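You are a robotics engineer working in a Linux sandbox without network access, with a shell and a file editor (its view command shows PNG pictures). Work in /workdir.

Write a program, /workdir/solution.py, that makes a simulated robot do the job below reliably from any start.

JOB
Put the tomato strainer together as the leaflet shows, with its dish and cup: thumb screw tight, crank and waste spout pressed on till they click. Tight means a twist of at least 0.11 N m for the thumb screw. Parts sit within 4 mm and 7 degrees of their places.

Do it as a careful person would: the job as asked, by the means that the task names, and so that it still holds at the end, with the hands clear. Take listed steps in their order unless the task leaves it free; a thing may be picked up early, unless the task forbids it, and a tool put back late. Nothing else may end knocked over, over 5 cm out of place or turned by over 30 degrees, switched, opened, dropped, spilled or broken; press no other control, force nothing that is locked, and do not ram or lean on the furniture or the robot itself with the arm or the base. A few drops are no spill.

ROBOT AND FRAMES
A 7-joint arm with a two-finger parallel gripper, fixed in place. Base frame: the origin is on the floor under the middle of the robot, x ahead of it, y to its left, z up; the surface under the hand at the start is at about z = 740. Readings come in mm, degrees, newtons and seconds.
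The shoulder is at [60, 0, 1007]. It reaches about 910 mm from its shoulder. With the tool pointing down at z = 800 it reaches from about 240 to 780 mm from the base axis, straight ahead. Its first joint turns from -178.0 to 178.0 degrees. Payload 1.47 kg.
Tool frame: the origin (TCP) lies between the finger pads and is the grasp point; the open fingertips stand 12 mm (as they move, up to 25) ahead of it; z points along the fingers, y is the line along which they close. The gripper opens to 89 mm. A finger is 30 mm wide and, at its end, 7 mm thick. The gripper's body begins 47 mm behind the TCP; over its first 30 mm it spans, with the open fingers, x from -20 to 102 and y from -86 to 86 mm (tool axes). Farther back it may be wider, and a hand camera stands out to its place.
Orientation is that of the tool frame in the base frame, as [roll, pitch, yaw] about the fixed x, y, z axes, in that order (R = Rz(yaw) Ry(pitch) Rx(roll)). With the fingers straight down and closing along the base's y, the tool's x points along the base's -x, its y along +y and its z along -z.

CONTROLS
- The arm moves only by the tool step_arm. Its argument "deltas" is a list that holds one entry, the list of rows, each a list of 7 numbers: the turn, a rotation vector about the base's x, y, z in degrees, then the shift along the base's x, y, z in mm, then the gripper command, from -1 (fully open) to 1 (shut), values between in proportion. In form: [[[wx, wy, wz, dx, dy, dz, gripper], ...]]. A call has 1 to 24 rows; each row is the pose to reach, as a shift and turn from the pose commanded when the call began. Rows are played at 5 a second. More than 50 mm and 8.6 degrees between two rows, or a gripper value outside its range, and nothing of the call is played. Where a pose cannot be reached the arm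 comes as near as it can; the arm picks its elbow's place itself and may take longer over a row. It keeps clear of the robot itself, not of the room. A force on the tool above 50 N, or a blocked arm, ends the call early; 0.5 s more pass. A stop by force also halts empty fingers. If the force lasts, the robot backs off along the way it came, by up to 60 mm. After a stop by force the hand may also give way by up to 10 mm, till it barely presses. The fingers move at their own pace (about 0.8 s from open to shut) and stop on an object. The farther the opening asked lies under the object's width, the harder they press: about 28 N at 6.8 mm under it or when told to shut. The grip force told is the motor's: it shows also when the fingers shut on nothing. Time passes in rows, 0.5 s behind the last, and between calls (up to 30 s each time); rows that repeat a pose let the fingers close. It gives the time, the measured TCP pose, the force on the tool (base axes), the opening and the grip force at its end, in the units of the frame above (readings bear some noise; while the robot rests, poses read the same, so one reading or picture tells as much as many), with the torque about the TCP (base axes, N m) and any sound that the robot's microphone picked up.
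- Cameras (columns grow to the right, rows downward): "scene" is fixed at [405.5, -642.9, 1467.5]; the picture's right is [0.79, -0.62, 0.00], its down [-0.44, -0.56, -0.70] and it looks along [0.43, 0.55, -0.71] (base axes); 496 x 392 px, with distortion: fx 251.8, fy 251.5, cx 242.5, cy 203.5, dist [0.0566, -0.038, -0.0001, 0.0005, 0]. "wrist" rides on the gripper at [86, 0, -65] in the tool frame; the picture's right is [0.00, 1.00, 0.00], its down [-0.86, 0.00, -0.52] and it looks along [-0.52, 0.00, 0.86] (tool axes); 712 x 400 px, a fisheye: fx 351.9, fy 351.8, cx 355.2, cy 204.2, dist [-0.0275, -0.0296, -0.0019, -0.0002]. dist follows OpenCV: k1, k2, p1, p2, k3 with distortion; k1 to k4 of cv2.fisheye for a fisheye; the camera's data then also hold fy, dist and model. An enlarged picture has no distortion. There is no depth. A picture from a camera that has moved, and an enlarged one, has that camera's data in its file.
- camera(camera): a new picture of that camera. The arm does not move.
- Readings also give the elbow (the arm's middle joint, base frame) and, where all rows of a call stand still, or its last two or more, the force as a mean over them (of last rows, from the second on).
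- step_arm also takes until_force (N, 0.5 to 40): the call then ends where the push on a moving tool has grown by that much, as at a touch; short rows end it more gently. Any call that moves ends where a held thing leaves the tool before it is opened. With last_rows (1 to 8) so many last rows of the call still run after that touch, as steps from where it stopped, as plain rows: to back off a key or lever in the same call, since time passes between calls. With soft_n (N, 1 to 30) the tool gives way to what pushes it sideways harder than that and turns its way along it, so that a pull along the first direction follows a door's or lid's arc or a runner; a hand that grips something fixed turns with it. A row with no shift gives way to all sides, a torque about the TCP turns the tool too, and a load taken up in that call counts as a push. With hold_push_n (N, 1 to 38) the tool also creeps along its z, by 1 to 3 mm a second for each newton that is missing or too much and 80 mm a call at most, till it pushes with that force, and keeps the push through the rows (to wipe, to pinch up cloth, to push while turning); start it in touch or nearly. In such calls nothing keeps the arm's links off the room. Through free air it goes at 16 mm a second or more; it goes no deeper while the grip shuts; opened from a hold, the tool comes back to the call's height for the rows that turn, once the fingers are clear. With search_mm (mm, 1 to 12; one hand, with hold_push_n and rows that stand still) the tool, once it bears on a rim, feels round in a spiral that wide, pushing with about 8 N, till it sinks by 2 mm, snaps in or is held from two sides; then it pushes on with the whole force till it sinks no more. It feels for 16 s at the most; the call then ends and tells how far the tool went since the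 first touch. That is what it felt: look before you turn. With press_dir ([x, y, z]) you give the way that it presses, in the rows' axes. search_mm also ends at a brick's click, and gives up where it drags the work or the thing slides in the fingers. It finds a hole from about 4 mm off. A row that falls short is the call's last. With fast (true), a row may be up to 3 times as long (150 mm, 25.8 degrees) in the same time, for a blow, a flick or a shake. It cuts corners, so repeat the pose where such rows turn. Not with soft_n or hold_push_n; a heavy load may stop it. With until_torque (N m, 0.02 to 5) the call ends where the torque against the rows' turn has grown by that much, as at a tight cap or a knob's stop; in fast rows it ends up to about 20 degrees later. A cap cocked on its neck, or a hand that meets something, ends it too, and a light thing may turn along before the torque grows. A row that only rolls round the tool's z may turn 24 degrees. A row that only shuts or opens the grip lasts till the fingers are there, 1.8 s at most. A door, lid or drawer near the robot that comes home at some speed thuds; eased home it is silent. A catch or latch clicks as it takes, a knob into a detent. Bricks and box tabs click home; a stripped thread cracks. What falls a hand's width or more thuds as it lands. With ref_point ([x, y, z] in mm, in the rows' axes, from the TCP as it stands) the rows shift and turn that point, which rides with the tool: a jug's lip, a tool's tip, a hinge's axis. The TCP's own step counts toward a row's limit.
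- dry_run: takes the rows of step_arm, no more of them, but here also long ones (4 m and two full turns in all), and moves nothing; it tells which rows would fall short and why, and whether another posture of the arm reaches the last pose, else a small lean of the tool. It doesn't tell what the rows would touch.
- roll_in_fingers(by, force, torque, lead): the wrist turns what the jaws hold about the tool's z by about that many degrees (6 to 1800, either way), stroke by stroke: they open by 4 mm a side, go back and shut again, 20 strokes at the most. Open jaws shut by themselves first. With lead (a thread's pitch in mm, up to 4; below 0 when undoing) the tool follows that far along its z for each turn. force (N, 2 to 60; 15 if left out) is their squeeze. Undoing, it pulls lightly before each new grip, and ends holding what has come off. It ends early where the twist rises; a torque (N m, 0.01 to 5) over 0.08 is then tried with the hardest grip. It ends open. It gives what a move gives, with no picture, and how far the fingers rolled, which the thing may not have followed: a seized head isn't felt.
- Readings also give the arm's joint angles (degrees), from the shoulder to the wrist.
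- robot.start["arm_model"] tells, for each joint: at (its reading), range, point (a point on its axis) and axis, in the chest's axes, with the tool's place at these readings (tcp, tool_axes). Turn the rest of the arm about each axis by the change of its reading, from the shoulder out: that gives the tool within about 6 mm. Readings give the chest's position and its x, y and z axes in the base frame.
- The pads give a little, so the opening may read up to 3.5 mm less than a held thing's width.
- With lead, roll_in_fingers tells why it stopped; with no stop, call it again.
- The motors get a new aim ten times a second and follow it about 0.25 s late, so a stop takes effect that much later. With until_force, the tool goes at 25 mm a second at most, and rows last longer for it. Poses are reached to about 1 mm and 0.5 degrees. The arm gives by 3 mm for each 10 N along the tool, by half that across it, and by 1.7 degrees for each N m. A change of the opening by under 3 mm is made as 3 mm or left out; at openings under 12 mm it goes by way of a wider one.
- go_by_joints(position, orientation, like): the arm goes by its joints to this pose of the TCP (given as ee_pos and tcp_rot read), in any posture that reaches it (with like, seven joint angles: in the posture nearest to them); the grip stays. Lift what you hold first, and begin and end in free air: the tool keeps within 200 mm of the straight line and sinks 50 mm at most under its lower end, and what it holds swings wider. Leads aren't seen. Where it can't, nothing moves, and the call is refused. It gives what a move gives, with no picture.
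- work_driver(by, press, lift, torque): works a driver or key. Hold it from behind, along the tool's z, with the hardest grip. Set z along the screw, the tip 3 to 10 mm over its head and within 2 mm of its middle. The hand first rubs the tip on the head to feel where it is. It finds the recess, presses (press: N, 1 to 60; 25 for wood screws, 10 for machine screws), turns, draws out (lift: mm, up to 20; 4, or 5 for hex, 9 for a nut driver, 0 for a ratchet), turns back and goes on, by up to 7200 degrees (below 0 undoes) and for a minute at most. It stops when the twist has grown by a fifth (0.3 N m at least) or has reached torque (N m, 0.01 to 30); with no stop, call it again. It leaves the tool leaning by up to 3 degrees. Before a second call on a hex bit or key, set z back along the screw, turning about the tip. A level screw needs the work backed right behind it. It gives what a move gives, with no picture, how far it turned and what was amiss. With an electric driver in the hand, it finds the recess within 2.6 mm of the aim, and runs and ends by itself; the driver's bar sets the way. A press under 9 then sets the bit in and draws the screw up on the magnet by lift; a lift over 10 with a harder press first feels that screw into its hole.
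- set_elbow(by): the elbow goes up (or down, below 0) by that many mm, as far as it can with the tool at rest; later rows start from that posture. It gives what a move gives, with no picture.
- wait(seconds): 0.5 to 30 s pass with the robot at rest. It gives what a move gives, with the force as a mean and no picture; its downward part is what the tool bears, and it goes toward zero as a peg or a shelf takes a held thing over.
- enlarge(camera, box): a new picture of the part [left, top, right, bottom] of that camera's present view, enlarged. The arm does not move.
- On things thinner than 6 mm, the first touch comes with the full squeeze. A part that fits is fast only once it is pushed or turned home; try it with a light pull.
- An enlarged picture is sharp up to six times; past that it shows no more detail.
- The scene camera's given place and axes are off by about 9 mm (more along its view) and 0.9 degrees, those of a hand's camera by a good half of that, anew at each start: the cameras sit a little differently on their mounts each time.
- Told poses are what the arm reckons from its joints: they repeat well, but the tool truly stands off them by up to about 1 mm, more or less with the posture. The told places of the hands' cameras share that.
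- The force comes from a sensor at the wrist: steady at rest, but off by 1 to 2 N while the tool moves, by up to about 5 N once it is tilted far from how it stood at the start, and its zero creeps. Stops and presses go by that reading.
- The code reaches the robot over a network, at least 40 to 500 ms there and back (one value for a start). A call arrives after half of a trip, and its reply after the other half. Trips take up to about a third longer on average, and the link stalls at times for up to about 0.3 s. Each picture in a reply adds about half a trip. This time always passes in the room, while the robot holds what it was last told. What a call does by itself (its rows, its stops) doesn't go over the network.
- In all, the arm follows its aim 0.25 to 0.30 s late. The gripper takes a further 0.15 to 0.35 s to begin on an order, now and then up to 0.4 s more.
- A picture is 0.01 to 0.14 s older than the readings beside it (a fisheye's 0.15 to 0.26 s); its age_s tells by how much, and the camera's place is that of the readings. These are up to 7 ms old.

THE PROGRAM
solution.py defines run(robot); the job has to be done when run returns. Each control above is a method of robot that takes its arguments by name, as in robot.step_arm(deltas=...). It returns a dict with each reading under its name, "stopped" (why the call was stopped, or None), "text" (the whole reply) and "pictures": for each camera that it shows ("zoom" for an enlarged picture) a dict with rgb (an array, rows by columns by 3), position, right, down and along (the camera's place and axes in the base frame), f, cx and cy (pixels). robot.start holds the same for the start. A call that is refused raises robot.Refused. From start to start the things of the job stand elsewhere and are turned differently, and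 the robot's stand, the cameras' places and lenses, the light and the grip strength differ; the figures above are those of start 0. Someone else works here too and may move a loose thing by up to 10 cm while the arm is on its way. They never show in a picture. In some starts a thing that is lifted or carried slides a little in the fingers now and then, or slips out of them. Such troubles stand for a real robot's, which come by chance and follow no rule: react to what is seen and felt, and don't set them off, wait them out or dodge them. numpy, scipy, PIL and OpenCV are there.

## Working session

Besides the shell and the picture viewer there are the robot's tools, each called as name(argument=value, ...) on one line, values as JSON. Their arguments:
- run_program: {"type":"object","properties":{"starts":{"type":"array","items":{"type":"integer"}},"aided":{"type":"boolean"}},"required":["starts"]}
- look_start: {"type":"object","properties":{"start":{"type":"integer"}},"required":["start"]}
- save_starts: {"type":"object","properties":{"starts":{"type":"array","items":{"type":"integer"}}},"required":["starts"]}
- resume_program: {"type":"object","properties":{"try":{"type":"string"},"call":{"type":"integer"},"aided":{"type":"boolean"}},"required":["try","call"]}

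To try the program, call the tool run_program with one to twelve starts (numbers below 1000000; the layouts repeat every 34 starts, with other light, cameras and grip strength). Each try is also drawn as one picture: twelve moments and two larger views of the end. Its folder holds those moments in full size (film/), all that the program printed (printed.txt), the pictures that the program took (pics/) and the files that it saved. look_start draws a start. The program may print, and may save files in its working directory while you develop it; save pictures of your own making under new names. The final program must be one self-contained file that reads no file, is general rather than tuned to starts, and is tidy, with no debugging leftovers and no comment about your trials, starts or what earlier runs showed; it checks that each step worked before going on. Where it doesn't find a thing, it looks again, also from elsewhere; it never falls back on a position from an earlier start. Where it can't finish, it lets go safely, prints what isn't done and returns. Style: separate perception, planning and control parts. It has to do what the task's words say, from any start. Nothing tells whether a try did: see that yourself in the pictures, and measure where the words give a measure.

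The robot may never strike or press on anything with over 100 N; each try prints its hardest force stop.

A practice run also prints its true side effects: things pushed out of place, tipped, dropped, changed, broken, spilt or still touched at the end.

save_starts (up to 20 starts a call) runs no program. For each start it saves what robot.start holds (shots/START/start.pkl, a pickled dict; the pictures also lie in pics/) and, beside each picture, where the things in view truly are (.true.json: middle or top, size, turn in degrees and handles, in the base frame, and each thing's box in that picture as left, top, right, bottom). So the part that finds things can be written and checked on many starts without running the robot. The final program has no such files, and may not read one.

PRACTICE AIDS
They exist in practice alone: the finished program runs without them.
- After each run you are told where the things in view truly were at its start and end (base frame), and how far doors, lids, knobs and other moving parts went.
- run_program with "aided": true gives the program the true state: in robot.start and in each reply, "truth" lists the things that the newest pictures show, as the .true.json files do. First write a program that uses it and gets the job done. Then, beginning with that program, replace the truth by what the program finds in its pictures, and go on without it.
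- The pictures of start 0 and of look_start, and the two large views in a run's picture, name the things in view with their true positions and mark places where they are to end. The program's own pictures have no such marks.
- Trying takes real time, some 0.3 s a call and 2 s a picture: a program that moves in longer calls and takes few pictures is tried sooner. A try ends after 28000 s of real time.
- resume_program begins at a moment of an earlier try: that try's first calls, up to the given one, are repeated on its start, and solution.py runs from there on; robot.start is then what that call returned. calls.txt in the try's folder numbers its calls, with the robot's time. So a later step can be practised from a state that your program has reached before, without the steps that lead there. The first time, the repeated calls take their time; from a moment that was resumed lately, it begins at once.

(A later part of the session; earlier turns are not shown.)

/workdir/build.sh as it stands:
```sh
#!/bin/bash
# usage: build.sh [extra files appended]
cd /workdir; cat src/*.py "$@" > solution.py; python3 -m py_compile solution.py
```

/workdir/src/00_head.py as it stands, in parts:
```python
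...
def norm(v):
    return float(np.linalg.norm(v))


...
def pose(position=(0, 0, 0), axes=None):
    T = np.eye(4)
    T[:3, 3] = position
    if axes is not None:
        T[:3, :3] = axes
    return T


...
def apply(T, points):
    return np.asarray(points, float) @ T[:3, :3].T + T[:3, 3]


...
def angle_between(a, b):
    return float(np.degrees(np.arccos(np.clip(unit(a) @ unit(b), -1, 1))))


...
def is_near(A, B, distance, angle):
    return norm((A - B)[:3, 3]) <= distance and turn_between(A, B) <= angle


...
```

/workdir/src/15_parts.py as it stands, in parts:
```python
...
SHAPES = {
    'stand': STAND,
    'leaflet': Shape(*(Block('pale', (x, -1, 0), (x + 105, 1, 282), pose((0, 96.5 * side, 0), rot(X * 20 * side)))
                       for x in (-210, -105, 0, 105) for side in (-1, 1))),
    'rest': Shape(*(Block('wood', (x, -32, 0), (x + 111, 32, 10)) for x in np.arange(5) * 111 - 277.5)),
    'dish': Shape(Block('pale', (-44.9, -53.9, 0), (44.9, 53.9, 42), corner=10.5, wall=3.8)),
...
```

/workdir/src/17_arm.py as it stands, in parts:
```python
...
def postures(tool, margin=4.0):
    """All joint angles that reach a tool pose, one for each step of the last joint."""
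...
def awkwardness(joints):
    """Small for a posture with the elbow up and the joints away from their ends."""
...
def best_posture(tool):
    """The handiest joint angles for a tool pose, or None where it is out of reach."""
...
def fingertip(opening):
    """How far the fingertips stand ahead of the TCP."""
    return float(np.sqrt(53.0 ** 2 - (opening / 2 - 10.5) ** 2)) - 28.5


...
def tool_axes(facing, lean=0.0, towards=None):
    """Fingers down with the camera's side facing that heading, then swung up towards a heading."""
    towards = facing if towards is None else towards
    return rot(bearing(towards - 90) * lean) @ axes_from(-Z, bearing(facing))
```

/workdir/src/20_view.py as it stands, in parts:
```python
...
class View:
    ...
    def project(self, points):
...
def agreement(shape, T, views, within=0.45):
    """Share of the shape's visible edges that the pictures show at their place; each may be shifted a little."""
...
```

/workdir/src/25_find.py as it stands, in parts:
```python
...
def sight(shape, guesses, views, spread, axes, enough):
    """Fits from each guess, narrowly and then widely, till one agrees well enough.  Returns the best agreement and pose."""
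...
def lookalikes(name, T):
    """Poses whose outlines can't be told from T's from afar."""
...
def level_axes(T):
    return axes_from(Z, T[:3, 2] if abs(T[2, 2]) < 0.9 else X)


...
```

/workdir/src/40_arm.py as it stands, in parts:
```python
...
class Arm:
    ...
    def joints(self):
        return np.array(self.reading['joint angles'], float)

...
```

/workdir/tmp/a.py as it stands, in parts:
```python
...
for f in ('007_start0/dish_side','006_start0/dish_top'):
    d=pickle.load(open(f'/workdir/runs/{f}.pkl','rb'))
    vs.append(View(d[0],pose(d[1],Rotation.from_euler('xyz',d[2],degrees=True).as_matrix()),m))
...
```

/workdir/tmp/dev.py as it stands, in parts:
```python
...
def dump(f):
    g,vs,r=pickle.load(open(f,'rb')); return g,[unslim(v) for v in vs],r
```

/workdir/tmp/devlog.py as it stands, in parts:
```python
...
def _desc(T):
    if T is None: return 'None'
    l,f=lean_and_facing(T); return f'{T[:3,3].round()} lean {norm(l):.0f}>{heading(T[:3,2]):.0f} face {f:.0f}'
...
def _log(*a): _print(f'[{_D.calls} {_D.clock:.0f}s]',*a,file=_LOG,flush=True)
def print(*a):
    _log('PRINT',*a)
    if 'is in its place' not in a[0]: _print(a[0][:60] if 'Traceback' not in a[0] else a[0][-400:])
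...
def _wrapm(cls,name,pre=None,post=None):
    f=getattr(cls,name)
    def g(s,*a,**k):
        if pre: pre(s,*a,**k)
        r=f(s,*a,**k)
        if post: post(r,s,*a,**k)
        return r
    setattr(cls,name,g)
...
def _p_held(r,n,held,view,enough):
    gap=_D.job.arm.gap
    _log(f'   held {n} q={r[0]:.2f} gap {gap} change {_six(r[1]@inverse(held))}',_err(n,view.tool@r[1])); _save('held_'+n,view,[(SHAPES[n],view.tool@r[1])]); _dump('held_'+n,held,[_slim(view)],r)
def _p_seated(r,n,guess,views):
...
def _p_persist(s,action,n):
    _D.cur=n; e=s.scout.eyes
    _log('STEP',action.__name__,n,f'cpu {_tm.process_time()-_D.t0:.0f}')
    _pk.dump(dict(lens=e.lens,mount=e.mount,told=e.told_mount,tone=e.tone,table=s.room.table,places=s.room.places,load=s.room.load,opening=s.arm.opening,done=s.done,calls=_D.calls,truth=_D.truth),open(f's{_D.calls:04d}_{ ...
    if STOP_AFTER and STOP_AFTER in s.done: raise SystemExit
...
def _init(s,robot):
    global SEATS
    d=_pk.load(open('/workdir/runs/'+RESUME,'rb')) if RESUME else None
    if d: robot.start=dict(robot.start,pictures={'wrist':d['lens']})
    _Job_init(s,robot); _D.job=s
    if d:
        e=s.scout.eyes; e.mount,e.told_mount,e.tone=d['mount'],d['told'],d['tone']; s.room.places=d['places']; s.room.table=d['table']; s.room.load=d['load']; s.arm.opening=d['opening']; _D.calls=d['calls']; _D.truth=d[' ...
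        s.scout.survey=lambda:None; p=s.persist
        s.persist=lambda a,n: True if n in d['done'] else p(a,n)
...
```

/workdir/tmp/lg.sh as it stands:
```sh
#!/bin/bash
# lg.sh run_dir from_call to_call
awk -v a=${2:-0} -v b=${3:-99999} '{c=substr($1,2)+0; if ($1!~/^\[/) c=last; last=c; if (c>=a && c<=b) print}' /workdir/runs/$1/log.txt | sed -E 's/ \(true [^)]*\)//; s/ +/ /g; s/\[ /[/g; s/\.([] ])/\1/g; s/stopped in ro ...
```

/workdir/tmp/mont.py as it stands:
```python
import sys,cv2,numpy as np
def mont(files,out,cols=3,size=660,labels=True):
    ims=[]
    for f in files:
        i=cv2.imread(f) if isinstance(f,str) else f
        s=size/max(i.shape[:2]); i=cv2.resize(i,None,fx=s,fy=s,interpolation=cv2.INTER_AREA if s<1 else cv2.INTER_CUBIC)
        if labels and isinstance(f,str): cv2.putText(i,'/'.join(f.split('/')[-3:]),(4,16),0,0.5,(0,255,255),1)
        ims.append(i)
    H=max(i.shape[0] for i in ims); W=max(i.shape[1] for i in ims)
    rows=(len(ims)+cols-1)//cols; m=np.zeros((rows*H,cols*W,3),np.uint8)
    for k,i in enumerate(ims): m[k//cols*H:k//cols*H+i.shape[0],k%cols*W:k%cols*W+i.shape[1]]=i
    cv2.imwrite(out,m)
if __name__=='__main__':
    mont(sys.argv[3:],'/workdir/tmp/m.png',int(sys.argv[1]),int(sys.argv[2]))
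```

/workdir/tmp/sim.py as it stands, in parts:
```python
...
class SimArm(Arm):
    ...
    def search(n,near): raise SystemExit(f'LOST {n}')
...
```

```bash
cd /workdir; cat >> tmp/devlog.py <<'E'
def _p_follow(r,s,poses,**k):
    if not r and poses and not is_near(s.tool,poses[-1],4,3): _log('   SHORT',_desc(poses[-1]),'got',_desc(s.tool),s.joints.round(),s.reading['text'][:160].replace('\n',' '))
_wrapm(Arm,'follow',post=_p_follow)
def _p_swing(r,s,T,j):
    if not is_near(s.tool,T,4,3) or np.abs(s.joints-j).max()>25: _log('   SWING off',_desc(T),'got',_desc(s.tool),s.joints.round(),'wanted',j.round())
_wrapm(Arm,'swing',post=_p_swing)
E
sed -i "s/s.room.load=d\['load'\];/s.room.load=d['load']; s.fitter.grip=d.get('grip') is not None and GRIPS[d['load'][0]][d['grip']];/; s/load=s.room.load,opening/load=s.room.load,grip=GRIPS[s.room.load[0]].index(s.fitter.grip) if s.room.load else None,opening/" tmp/devlog.py
echo "RESUME='023_start3/s0303_crank.state'; STOP_AFTER='crank'" > tmp/cfg.py; ./build.sh tmp/cfg.py tmp/devlog.py; python3 tmp/mont.py 3 480 runs/023_start2/o0283_lying_hopper.jpg runs/023_start8/o0221_lying_hopper.jpg $(ls runs/023_start4/o*lying_hopper.jpg | head -1)
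```

```text
(no output)
```

resume_program(try="023_start3", call=303, aided=true)

```text
start 3: the program ran to its end; ended at 796 s after 59 calls; force stops 0; side effects: none; picture: runs/024_start3/film.png
truly, at the start (base frame, mm): pulp dish middle [537.0, -316.0, 761.0], turned -171.0 degrees; skins cup middle [656.0, 27.0, 766.0], turned -140.0 degrees; strainer auger middle [362.0, 73.0, 787.0], turned -91.0 degrees; strainer screen middle [359.0, -140.0, 786.0], turned -91.0 degrees; shaft bushing middle [364.0, 231.0, 786.0], turned -91.0 degrees; strainer hopper middle [715.0, 408.0, 784.0], turned -155.0 degrees; strainer plunger middle [574.0, 368.0, 804.0], turned -11.0 degrees; thumb screw middle [534.0, 543.0, 752.0], turned -147.0 degrees; strainer crank middle [478.0, 346.0, 751.0], turned -165.0 degrees; waste spout middle [357.0, -265.0, 786.0], turned -117.0 degrees
truly, at the end (base frame, mm): pulp dish middle [520.0, 96.0, 775.0], turned 90.0 degrees; skins cup middle [520.0, 8.0, 780.0], turned 142.0 degrees; strainer auger middle [520.0, 178.0, 844.0], turned 0.0 degrees; strainer screen middle [520.0, 114.0, 844.0], turned 177.0 degrees; shaft bushing middle [520.0, 261.0, 844.0], turned 87.0 degrees; strainer hopper middle [715.0, 408.0, 784.0], turned -155.0 degrees; strainer plunger middle [475.0, 476.0, 804.0], turned 2.0 degrees; thumb screw middle [520.0, 157.0, 888.0], turned -149.0 degrees; strainer crank middle [700.0, 227.0, 751.0], turned -151.0 degrees; waste spout middle [357.0, -265.0, 786.0], turned -93.0 degrees; drying rest middle [360.0, -23.0, 763.0], turned -91.0 degrees
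Trying again: the arm finds no way.
Trying again: the arm finds no way.
Trying again: the arm finds no way.
Trying again: the arm finds no way.
Trying again: the arm finds no way.
Trying again: the arm finds no way.
Trying again: the arm finds no way.
Not done: crank, spout, hopper, plunger.
```

View /workdir/tmp/m.png

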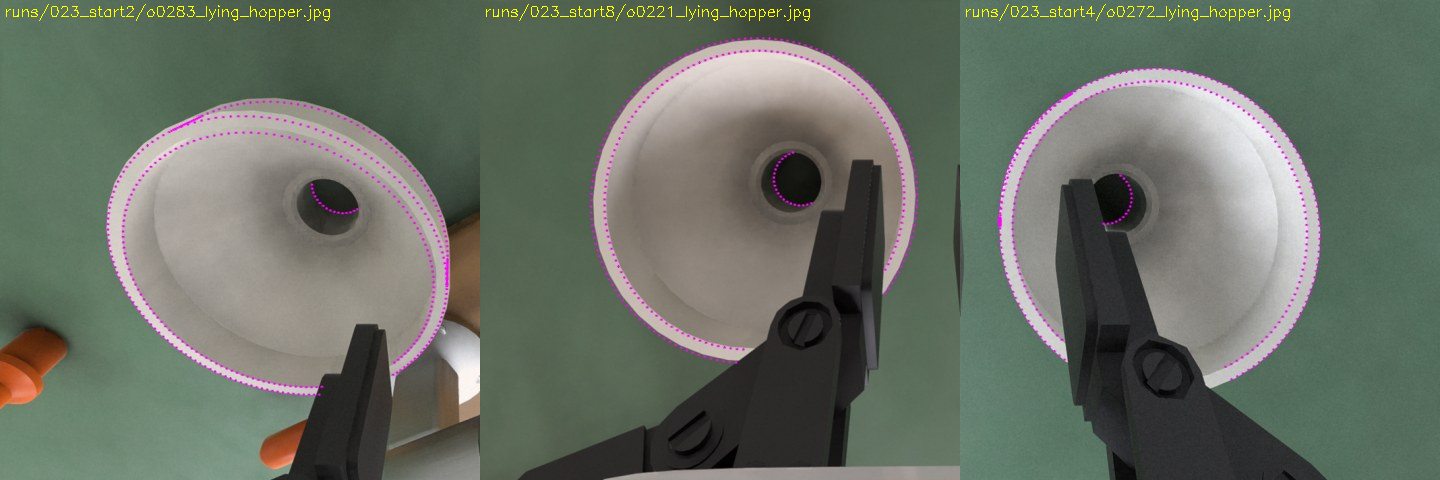

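```bash
cd /workdir; W=330 tmp/lg.sh 024_start3 | head -14; cat > tmp/h1.py <<'E'
from dev import *
for f in sorted(glob.glob('/workdir/runs/023_*/d*_lying_hopper.pkl')):
    g,vs,r=dump(f); sh=SHAPES['hopper']; out=[]
    for spread in ((10,10,.6,.5,.5,10),(10,10,2,1,1,10)):
        q,T=sight(sh,[g],vs,spread,level_axes(g),1); out+=['q %.2f/%.2f'%(q,agreement(sh,T,vs,0.8)),'z %.1f tilt %.1f'%(T[2,3]-740,angle_between(T[:3,2],Z))]
    print(f[14:30],*out)
E
cd tmp; python3 h1.py
```

```text
[303 0s] PRINT The dish is in its place.
[303 0s] PRINT The cup is in its place.
[303 0s] PRINT The auger is in its place.
[303 0s] PRINT The screen is in its place.
[303 0s] PRINT The screw is in its place.
[303 0s] PRINT The bushing is in its place.
[303 0s] STEP fit crank cpu 0
[303 0s] grasp crank cost 38 #24 [479 332 771] lean 40>15 face 15
[309 724s] lying crank q=0.97 moved [-0.3 -2.3 0.2] 0deg err [0 -1.4 0.2]
[309 724s] grasp crank cost 36 #24 [478 330 771] lean 40>15 face 15
[313 733s] took crank gap 6.9 24.9
[315 734s] held crank q=0.90 gap 6.9 change [0.2 0.8 0.4 0.6 -0.8 0.5] err [0.3 -1 -0.5]
[317 738s] SHORT [556 321 941] lean 1>-90 face 0 got [540 323 936] lean 8>10 face 4 [31 61 23 29 156 -85 -142] clock: 738.5 ee_pos: [539.9, 323.1, 936.0] tcp_rot: [-179.1, -8.1, 3.5] ft_force: [-0.1, -0.4, -0.4] wrist_torque: [0.07, -0.01, 0.02] finger_gap: 6.9 finger_fo
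[318 740s] SHORT [556 321 885] lean 1>-90 face 0 got [540 323 935] lean 8>9 face 4 [32 64 24 24 155 -87 -142] clock: 739.5 ee_pos: [540.4, 322.7, 934.7] tcp_rot: [-179.3, -7.9, 3.5] ft_force: [0.0, -0.3, -0.4] wrist_torque: [0.05, 0.01, 0.01] finger_gap: 6.9 finger_forc
023_start2/d0283 q 0.35/0.41 z 0.2 tilt 0.3 q 0.63/0.79 z 0.8 tilt 0.3
023_start2/d0298 q 0.94/0.94 z 0.9 tilt 0.1 q 0.94/0.94 z 0.9 tilt 0.1
023_start2/d0303 q 0.87/0.91 z 0.7 tilt 0.2 q 0.87/0.91 z 0.7 tilt 0.2
023_start4/d0272 q 0.90/0.88 z 0.3 tilt 0.0 q 0.89/0.90 z 0.7 tilt 0.1
023_start5/d0261 q 0.78/0.82 z 0.0 tilt 0.1 q 0.81/0.86 z 0.5 tilt 0.2
023_start5/d0276 q 0.90/0.90 z 0.1 tilt 0.1 q 0.89/0.90 z 0.5 tilt 0.2
023_start6/d0181 q 0.66/0.92 z -0.0 tilt 0.1 q 0.93/0.95 z 0.1 tilt 0.1
023_start6/d0196 q 0.50/0.65 z -0.3 tilt 0.4 q 0.66/0.89 z -0.1 tilt 0.2
023_start6/d0296 q 0.60/0.75 z -0.1 tilt 0.4 q 0.87/0.95 z 0.1 tilt 0.1
023_start7/d0313 q 0.70/0.87 z -0.1 tilt 0.1 q 0.86/0.88 z 0.2 tilt 0.1
023_start8/d0206 q 0.93/0.93 z 0.0 tilt 0.1 q 0.93/0.93 z 0.3 tilt 0.1
023_start8/d0221 q 0.08/0.49 z 2.3 tilt 0.2 q 0.25/0.96 z 1.7 tilt 0.2
023_start8/d0236 q 0.94/0.94 z -0.1 tilt 0.1 q 0.93/0.94 z -0.1 tilt 0.0
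023_start8/d0241 q 0.84/0.94 z -0.1 tilt 0.0 q 0.68/0.93 z -0.1 tilt 0.2
023_start8/d0254 q 0.66/0.82 z -0.3 tilt 0.2 q 0.80/0.95 z -0.2 tilt 0.1
023_start9/d0184 q 0.89/0.94 z -0.1 tilt 0.1 q 0.93/0.94 z -0.3 tilt 0.1
023_start9/d0199 q 0.71/0.84 z -0.7 tilt 0.3 q 0.61/0.80 z -0.4 tilt 0.2
023_start9/d0298 q 0.72/0.91 z -0.6 tilt 0.1 q 0.90/0.92 z -0.3 tilt 0.1
```

```bash
cd /workdir; W=170 tmp/lg.sh 023_start3 196 309 | grep -E "STEP|push|grasp|laying|ROUTE"; sed -n '270,309p' runs/023_start3/calls.txt | awk '{printf "%s:%s ", $1, substr($4,1,4)}'; ls runs/023_start3/pics | tail -3; cat runs/023_start3/pics/$(ls runs/023_start3/pics | grep json | tail -1) | head -c 600
```

```text
[201 367s] grasp screw cost 177 #14 [532 545 770] lean 15>120 face 123
[207 377s] laying screw [479 482 769] lean 0>-30 face 60
[214 394s] grasp screw cost 31 #4 [486 469 770] lean 15>150 face -30
[220 405s] grasp screw cost 37 #4 [486 468 770] lean 15>149 face -31
[236 436s] push screw True short by -0.1 [508 144 907] lean 75>45 face 44 F [-1.2 -1.1 8.4] gap 24.1 j [5 -2 -3 154 128 56 -157]
[259 639s] STEP clear_away plunger cpu 39
[259 639s] grasp plunger cost 3 #1 [574 368 872] lean 0>0 face 31
[263 646s] grasp plunger cost 5 #1 [574 367 873] lean 0>-122 face 32
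[269 655s] laying plunger [475 475 873] lean 1>-51 face 45
[278 673s] STEP fit bushing cpu 41
[278 673s] grasp bushing cost 33 #0 [365 248 806] lean 0>44 face 89
[283 680s] grasp bushing cost 35 #0 [364 247 806] lean 0>-91 face 89
[299 708s] push bushing True short by 0.5 [520 276 864] lean 0>167 face 90 F [1 6 -1.8] gap 32.0 j [34 19 -4 110 2 50 -60]
[303 714s] STEP fit crank cpu 42
[303 714s] grasp crank cost 38 #24 [479 332 771] lean 40>15 face 15
[309 724s] grasp crank cost 37 #24 [478 330 771] lean 40>15 face 15
270:step 271:go_b 272:step 273:step 274:step 275:step 276:step 277:wait 278:enla 279:step 280:go_b 281:step 282:wait 283:enla 284:step 285:step 286:step 287:step 288:wait 289:enla 290:step 291:go_b 292:step 293:wait 294:enla 295:step 296:wait 297:enla 298:step 299:step 300:step 301:step 302:wait 303:enla 304:step 305:step 306:go_b 307:step 308:wait 309:enla 392_zoom.png
409_wrist.json
409_wrist.png
{"position": [427.7, -2.3, 1151.1], "right": [-0.0054, -1.0, 0.0002], "down": [-1.0, 0.0054, -0.0027], "along": [0.0027, -0.0002, -1.0], "f": 351.9, "cx": 355.2, "cy": 204.2, "fy": 351.8, "dist": [-0.0275, -0.0296, -0.0019, -0.0002], "model": "fisheye", "age_s": 0.188}
```

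```bash
cd /workdir/tmp; cat > k1.py <<'E'
from dev import *
for p in ((479,332,831),(478,330,771),(478,330,816),(478,330,900)):
    T=pose(p,tool_axes(15,40)); Q=postures(T); c=awkwardness(Q); i=np.argsort(c)[:2]; print(p,Q[i].round(),c[i].round())
    f=np.abs(Q[:,4])>100; print('   flipped best',Q[f][c[f].argmin()].round(),c[f].min().round())
T=pose((556,321,941),tool_axes(0)); print(best_posture(T))
E
python3 k1.py; cd ..; sed -n '303,319p' runs/024_start3/calls.txt | awk '{printf "%s:%s:%s ", $1,$2, substr($4,1,4)}'
```

```text
(479, 332, 831) [[ 64.  24.  -7. 129.  82. -24. -44.]
 [ 46.  25.  12. 128.  81. -30. -48.]] [ 9. 13.]
   flipped best [  21.   15.   17.  130. -101.   18.  116.] 14.0
(478, 330, 771) [[ 54.  32.   2. 133.  57. -31. -20.]
 [ 59.  32.  -4. 134.  54. -29. -16.]] [4. 6.]
   flipped best [  37.   24.    1.  126. -117.   17.  136.] 7.0
(478, 330, 816) [[  59.   26.   -2.  131.   73.  -26.  -36.]
 [  44.   17.   -7.  129. -105.   13.  124.]] [5. 9.]
   flipped best [  44.   17.   -7.  129. -105.   13.  124.] 9.0
(478, 330, 900) [[ 38.   4.  -1. 134. -75.  14.  92.]
 [ 57.  17.  -0. 118. 115. -28. -84.]] [4. 6.]
   flipped best [ 57.  17.  -0. 118. 115. -28. -84.] 6.0
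[35.5  24.58 -3.22 88.65  1.46 66.81 32.  ]
303:713.9:enla 304:715.9:step 305:717.2:step 306:721.1:go_b 307:722.6:step 308:723.8:wait 309:724.1:enla 310:726.0:step 311:729.3:step 312:731.3:step 313:732.8:step 314:734.0:wait 315:734.2:enla 316:736.5:step 317:738.5:step 318:739.5:step 319:740.5:step 
```

```bash
cd /workdir; cat > tmp/h2.py <<'E'
from dev import *
import collections
R=collections.defaultdict(list)
for f in sorted(glob.glob('/workdir/runs/023_*/d*_lying_*.pkl')):
    n=f.split('_')[-1][:-4]; g,vs,r=dump(f); sh=SHAPES[n]
    if len(vs)>1 or r[0]<0.07: continue
    row=[]
    for k in (1,max(1,sh.radius/25)):
        spread=(10,10,0.6*k,30 if n=='auger' else 0.5*k**.5,0.5*k**.5,10)
        q,T=sight(sh,lookalikes(n,g),vs,spread,level_axes(g),1)
        row+=[q,agreement(sh,T,vs,max(0.45,0.011*sh.radius)),apply(T,sh.centre)[2]-apply(g,sh.centre)[2]]
    R[n].append(row)
for n,rows in R.items():
    a=np.array(rows); print(f'{n:8s} r={SHAPES[n].radius:.0f} n={len(a)} min',a.min(0),'mean',a.mean(0),'zsd',a[:,[2,5]].std(0))
E
cd tmp; python3 h2.py
```

```text
dish     r=69 n=9 min [ 0.64  0.7  -0.4   0.64  0.69 -0.44] mean [ 0.84  0.9  -0.16  0.86  0.91  0.2 ] zsd [0.18 0.74]
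cup      r=38 n=8 min [ 0.99  0.99 -0.14  0.99  0.99 -0.25] mean [1.   1.   0.14 0.99 0.99 0.08] zsd [0.21 0.2 ]
auger    r=113 n=8 min [0.71 0.85 0.35 0.74 0.85 0.5 ] mean [0.75 0.87 0.68 0.76 0.87 1.02] zsd [0.33 0.47]
screen   r=60 n=10 min [ 0.82  0.83 -0.51  0.82  0.83 -0.54] mean [0.85 0.86 0.07 0.85 0.86 0.09] zsd [0.35 0.37]
screw    r=22 n=13 min [ 0.73  0.73 -3.16  0.73  0.73 -3.16] mean [ 0.85  0.85 -0.36  0.85  0.85 -0.36] zsd [1.05 1.05]
bushing  r=19 n=8 min [ 0.86  0.86 -0.2   0.86  0.86 -0.2 ] mean [0.88 0.88 0.37 0.88 0.88 0.37] zsd [0.41 0.41]
crank    r=58 n=17 min [ 0.82  0.91 -0.27  0.82  0.9  -1.26] mean [0.91 0.94 0.09 0.91 0.93 0.03] zsd [0.32 0.47]
spout    r=31 n=5 min [ 0.98  0.98 -0.01  0.98  0.98 -0.01] mean [0.99 0.99 0.52 0.99 0.99 0.53] zsd [0.67 0.68]
hopper   r=73 n=16 min [ 0.08  0.41 -0.09  0.16  0.75 -0.64] mean [0.69 0.81 0.09 0.76 0.89 0.27] zsd [0.15 0.35]
plunger  r=66 n=9 min [0.82 0.95 0.12 0.95 0.96 0.73] mean [0.93 0.97 0.28 0.97 0.97 1.04] zsd [0.14 0.27]
```

```bash
cd /workdir; cat > tmp/st.py <<'E'
import re,sys,glob,collections,numpy as np
R=collections.defaultdict(list)
for pat in sys.argv[1:]:
  for f in glob.glob(f'/workdir/runs/{pat}*/log.txt'):
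    for l in open(f):
        m=re.search(r'(held|seated|lying) (\w+) q=([\d.]+).*err \[([^\]]*)\]',l)
        if m: R[m[2],m[1]].append([float(m[3]),np.linalg.norm([float(x) for x in m[4].split()])])
for n in 'dish cup auger screen screw bushing crank spout hopper plunger'.split():
    print(f'{n:8s}',end='')
    for k in ('lying','held','seated'):
        a=np.array(R[n,k]).reshape(-1,2)
        if len(a): print(f' | {k} n={len(a):2d} q',*np.sort(a[:,0])[:3],f'med {np.median(a[:,0]):.2f} err {np.median(a[:,1]):.1f}/{a[a[:,0]>.47,1].max():.1f}',end='')
    print()
E
python3 tmp/st.py 023
```

```text
dish     | lying n=10 q 0.04 0.64 0.72 med 0.84 err 1.4/2.0 | held n=17 q 0.79 0.81 0.83 med 0.89 err 1.2/2.0 | seated n= 8 q 0.77 0.88 0.89 med 0.94 err 1.7/2.2
cup      | lying n= 8 q 0.99 0.99 0.99 med 0.99 err 0.5/1.5 | held n=17 q 0.93 0.93 0.93 med 0.95 err 0.8/1.6 | seated n= 8 q 0.97 0.97 0.98 med 0.98 err 1.0/1.7
auger    | lying n= 8 q 0.71 0.74 0.75 med 0.75 err 0.9/1.4 | held n=17 q 0.64 0.66 0.67 med 0.77 err 0.8/1.8 | seated n= 8 q 0.58 0.61 0.7 med 0.70 err 0.9/1.8
screen   | lying n=10 q 0.82 0.83 0.83 med 0.85 err 0.6/1.5 | held n=20 q 0.81 0.82 0.82 med 0.84 err 0.7/1.3 | seated n=19 q 0.67 0.75 0.76 med 0.82 err 1.0/1.5
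screw    | lying n=13 q 0.73 0.77 0.8 med 0.84 err 0.9/3.1 | held n=30 q 0.57 0.57 0.57 med 0.74 err 1.0/3.2 | seated n=16 q 0.79 0.81 0.82 med 0.87 err 0.9/1.8
bushing  | lying n= 8 q 0.86 0.87 0.87 med 0.88 err 0.7/1.5 | held n=16 q 0.87 0.87 0.87 med 0.90 err 0.9/1.7 | seated n= 8 q 0.88 0.89 0.9 med 0.90 err 1.0/1.4
crank    | lying n=37 q 0.07 0.08 0.08 med 0.82 err 1.5/68.3 | held n=29 q 0.81 0.81 0.82 med 0.87 err 0.8/1.6 | seated n= 6 q 0.86 0.92 0.92 med 0.93 err 0.6/1.3
spout    | lying n= 5 q 0.98 0.99 0.99 med 0.99 err 0.4/2.2 | held n=10 q 0.92 0.94 0.95 med 0.96 err 0.7/1.5 | seated n= 5 q 0.99 0.99 0.99 med 0.99 err 0.9/1.8
hopper   | lying n=32 q 0.05 0.05 0.08 med 0.71 err 0.9/1.3 | held n=15 q 0.77 0.79 0.81 med 0.90 err 1.1/1.6 | seated n= 5 q 0.6 0.62 0.88 med 0.88 err 0.9/1.3
plunger  | lying n= 9 q 0.82 0.92 0.93 med 0.94 err 1.1/1.7 | held n=12 q 0.86 0.89 0.89 med 0.92 err 1.1/1.9 | seated n= 5 q 0.89 0.93 0.95 med 0.95 err 4.2/4.6
```

```bash
cd /workdir; grep -h -E "seated plunger|push plunger|seated hopper|push hopper" runs/023_start[246]/log.txt | sed -E 's/ +/ /g' | cut -c1-150; W=150 tmp/lg.sh 023_start5 | awk '/STEP fit screw/{p=1} /STEP fit bush|STEP clear/{p=0} p' | head -40;  grep -h -B1 -A12 "lying dish q=0.04" runs/023*/log.txt | cut -c1-140 | head -5
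```

```text
[318 744s] push hopper True short by -2.2 [592. 269. 976.] lean 1>94 face 30 F [ 0. -2.6 0.7] gap 5.2 j [27. 25. -1. 83. 1. 72. -3.]
[322 749s] seated hopper q=0.60 offsets [-1.6 1.2 0.3] in stand [ -0.8 -0.7 138.2] err [-0.7 1. 0.3] (true [620.0, 220.0, 923.0] 19.0/0)
[342 789s] push plunger True short by -0.9 [ 615. 221. 1016.] lean 35>-15 face -15 F [-0.4 0.6 2.6] gap 31.7 j [ 27. 6. 1. 112. -37. 40. 67.]
[346 794s] seated plunger q=0.98 offsets [0.9 0.7 0.4] in stand [ -0.9 -0.4 139.7] err [ 0.2 -0.1 4.1] (true [620.0, 221.0, 941.0] -106.0/0)
[287 662s] push hopper True short by -0.6 [612. 273. 977.] lean 35>3 face -1 F [0.6 0.3 2.2] gap 6.9 j [ 43. 10. -15. 115. -29. 26. 53.]
[291 667s] seated hopper q=0.91 offsets [-0.6 0.7 0.2] in stand [ 0.1 -0.8 139.2] err [-0.2 -1.1 0.5] (true [620.0, 220.0, 923.0] -162.0/0)
[310 703s] push plunger True short by -1.0 [ 619. 219. 1015.] lean 20>16 face 15 F [-0.8 -0.7 2. ] gap 31.5 j [ 20. 10. 2. 104. -3. 46. 9.]
[314 708s] seated plunger q=0.95 offsets [1.9 1.4 0.4] in stand [ 0.3 1. 140.7] err [ 0.9 -0.1 4.3] (true [621.0, 219.0, 941.0] -180.0/0)
[311 693s] push hopper True short by -2.0 [635. 65. 974.] lean 0>96 face 15 F [0.2 0.8 2.1] gap 5.8 j [ 5. 21. 1. 89. 0. 70. -8.]
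[315 698s] seated hopper q=0.89 offsets [-0.8 0.5 0.1] in stand [ -0.2 0.5 139. ] err [-0.2 -0.5 0.4] (true [621.0, 120.0, 923.0] -156.0/0)
[336 735s] push plunger True short by -0.9 [ 619. 119. 1015.] lean 20>17 face 15 F [0.9 1.3 3.4] gap 31.7 j [ 12. 4. -0. 112. 3. 44. -5.]
[340 740s] seated plunger q=0.93 offsets [2.1 1.9 0.4] in stand [ -0.4 1.4 140.9] err [ 1.1 -0.1 4.5] (true [621.0, 120.0, 941.0] 17.0/0)
[133 282s] STEP fit screw cpu 24
[133 282s] grasp screw cost 168 #14 [630 537 770] lean 30>77 face 77
[139 296s] lying screw q=0.80 moved [-2 -1.9 0.5] 5deg err [0.3 -1 0.8]
[139 296s] grasp screw cost 174 #14 [628 537 771] lean 30>82 face 83
[143 307s] took screw gap 38.1 27.5
[145 308s] held screw q=0.93 gap 38.1 change [-1.2 -0.2 0.3 -1.1 2.5 -1.6] err [0.9 -1.1 -0 ]
[145 308s] laying screw [607 -229 769] lean 1>60 face -32
[150 324s] step_arm row 10: force [] F [-0.1 0.3 0.5] gap 38.1
[152 329s] PRINT Trying again: the screw is not yet where it should be.
[152 329s] grasp screw cost 28 #4 [594 -236 773] lean 15>60 face -120
[158 341s] lying screw q=0.84 moved [-1.9 0.6 -1.3] 2deg err [-0.9 -2.5 0.9]
[158 341s] grasp screw cost 30 #4 [591 -235 771] lean 15>59 face -121
[162 352s] took screw gap 24.3 27.4
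[164 353s] held screw q=0.65 gap 24.3 change [-0.2 -0.1 1.5 -0 0.3 -0.1] err [-0.5 -1.3 0.5]
[166 358s] REFUSED go_by_joints it found no way there; nothing moved
[169 366s] stand from here [-0.1 -0.1 -0.1]
[172 370s] held screw q=0.59 gap 24.0 change [4.5 0 3 -0.1 -9 -0.6] err [-1.3 -2.3 0.7]
[175 374s] held screw q=0.57 gap 24.0 change [0.1 0 0.1 0.1 -0.8 0.7] err [-1.5 -1.6 0.5]
[176 381s] step_arm row 24: force [] F [0.3 0.5 0.2] gap 24.0
[176 381s] push screw False short by 9.8 [601 195 903] lean 84>27 face 27 F [0.3 0.5 0.2] gap 24.0 j [8 13 7 141 167 59 -176]
[180 387s] held screw q=0.57 gap 24.0 change [0.1 -0 -0 0 -0 0.1] err [-1.6 -2.6 1 ]
[181 394s] step_arm row 23: force [] F [-0.2 0.5 -0.2] gap 24.0
[181 394s] push screw False short by 9.8 [601 195 903] lean 84>27 face 27 F [-0.2 0.5 -0.2] gap 24.0 j [12 13 4 141 167 59 -175]
[185 400s] held screw q=0.57 gap 24.0 change [-0 -0 0 0 0 0.1] err [-1.8 -1.5 0.9]
[186 406s] step_arm row 24: force [] F [0.6 0.7 0 ] gap 24.0
[186 406s] push screw False short by 9.8 [602 195 903] lean 84>27 face 28 F [0.6 0.7 0 ] gap 24.0 j [12 13 4 140 166 59 -175]
[190 412s] held screw q=0.57 gap 24.0 change [0 0 -0 0 -0 0] err [-1.3 -1.6 0.9]
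[191 419s] step_arm row 24: force [] F [0.2 0.4 -0.1] gap 24.0
[191 419s] push screw False short by 9.7 [599 195 903] lean 84>27 face 28 F [0.2 0.4 -0.1] gap 24.0 j [12 12 4 141 167 59 -176]
[195 425s] held screw q=0.58 gap 24.0 change [-0 -0 0 0 0 0.1] err [-1.2 -2.3 -0 ]
[196 431s] step_arm row 23: force [] F [0.4 0.7 0.2] gap 24.0
[196 431s] push screw False short by 9.9 [601 197 903] lean 84>27 face 28 F [0.4 0.7 0.2] gap 24.0 j [13 13 3 141 167 59 -175]
[200 437s] held screw q=0.58 gap 24.0 change [0 -0 0 -0 -0 -0] err [-1.8 -2.2 0.5]
[201 444s] step_arm row 23: force [] F [0.2 0.6 -0.1] gap 24.0
[201 444s] push screw False short by 10.1 [601 194 903] lean 84>27 face 28 F [0.2 0.6 -0.1] gap 24.0 j [13 13 3 141 166 59 -175]
[203 448s] laying screw [483 -304 775] lean 6>150 face -30
[207 462s] step_arm row 11: force [] F [0.5 -0.6 0.4] gap 24.0
[209 466s] PRINT Trying again: the screw is not yet where it should be.
[209 466s] grasp screw cost 21 #4 [486 -306 773] lean 15>150 face -30
[213 473s] lying screw q=0.91 moved [3.3 -2.1 -1.6] 1deg err [0.1 -2 1.8]
[27 48s]   grasp dish cost 11 #6 [ 597. -360.  782.] lean 0>0 face -3
[32 67s]    lying dish q=0.04 moved [-0.   2.8  0. ] 1deg err [-53.9  76.4   0. ] (true [653.0, -391.0, 761.0] 89.0/0)
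[32 67s]    lying dish q=0.64 moved [1.7 2.2 0. ] 4deg err [-0.5 -1.9  0. ] (true [653.0, -391.0, 761.0] 89.0/0)
[32 67s]   grasp dish cost 51 #7 [ 655. -350.  782.] lean 0>110 face -3
[35 70s]    lying dish q=0.89 moved [ 1.3  2.  -0.3] 3deg err [ 0.8  0.1 -0.3] (true [653.0, -391.0, 761.0] 89.0/0)
```

```bash
cd /workdir; ls runs/023_start5/o0*screw* | tr '\n' ' '; python3 tmp/mont.py 4 420 runs/023_start5/o0145_held_screw.jpg runs/023_start5/o0158_lying_screw.jpg runs/023_start5/o0164_held_screw.jpg runs/023_start5/o0175_held_screw.jpg runs/023_start5/o0213_lying_screw.jpg $(ls runs/023_start5/o02[12]*held_screw.jpg) $(ls runs/023_start4/o*held_screw.jpg|tail -1)
```

```text
runs/023_start5/o0139_lying_screw.jpg runs/023_start5/o0145_held_screw.jpg runs/023_start5/o0158_lying_screw.jpg runs/023_start5/o0164_held_screw.jpg runs/023_start5/o0172_held_screw.jpg runs/023_start5/o0175_held_screw.jpg runs/023_start5/o0180_held_screw.jpg runs/023_start5/o0185_held_screw.jpg runs/023_start5/o0190_held_screw.jpg runs/023_start5/o0195_held_screw.jpg runs/023_start5/o0200_held_screw.jpg runs/023_start5/o0213_lying_screw.jpg runs/023_start5/o0219_held_screw.jpg runs/023_start5/o0227_held_screw.jpg runs/023_start5/o0230_held_screw.jpg runs/023_start5/o0236_seated_screw.jpg runs/023_start5/o0256_seated_screw.jpg 
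```

View /workdir/tmp/m.png

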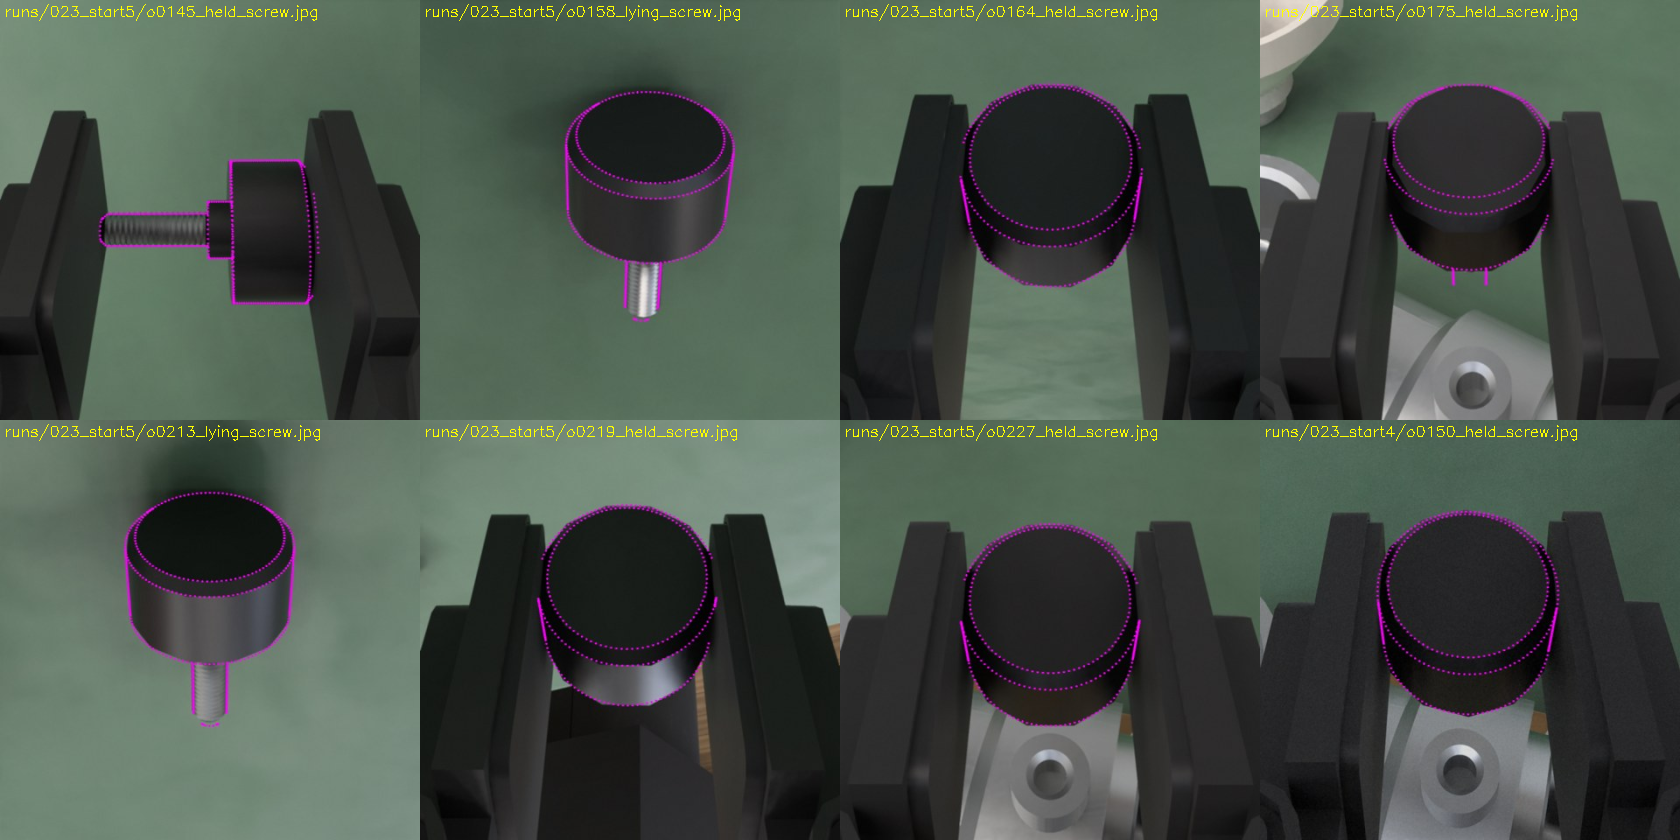

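```bash
cd /workdir; cat > tmp/g1.py <<'E'
from dev import *
ims=[]
for f in ['023_start5/d0314_held_crank','023_start2/d0283_lying_hopper','023_start8/d0221_lying_hopper']:
    g,vs,r=dump(f'/workdir/runs/{f}.pkl'); v=vs[0]; im=cv2.convertScaleAbs(v.rgb[:,:,::-1],alpha=2.2); gap=v.gap; tip=fingertip(gap)
    for x,col in ((14,(0,255,255)),):
      for side in (1,-1):
        for dz in range(0,90,10):
            for dy in range(0,55,10):
                u=v.project(apply(v.tool,[(x,side*(gap/2+dy),tip-dz)]))[0]
                cv2.circle(im,tuple(int(c) for c in u),2,col,-1)
                if dy==0 or dy==30: cv2.putText(im,f'{dy},{dz}',tuple(int(c) for c in u),0,0.4,(0,0,255),1)
    cv2.putText(im,f'gap {gap}',(10,20),0,0.7,(255,255,255),2); ims.append(cv2.resize(im,(600,600)))
cv2.imwrite('/workdir/tmp/m.png',np.hstack(ims))
E
cd tmp; python3 g1.py
```

```text
(no output)
```

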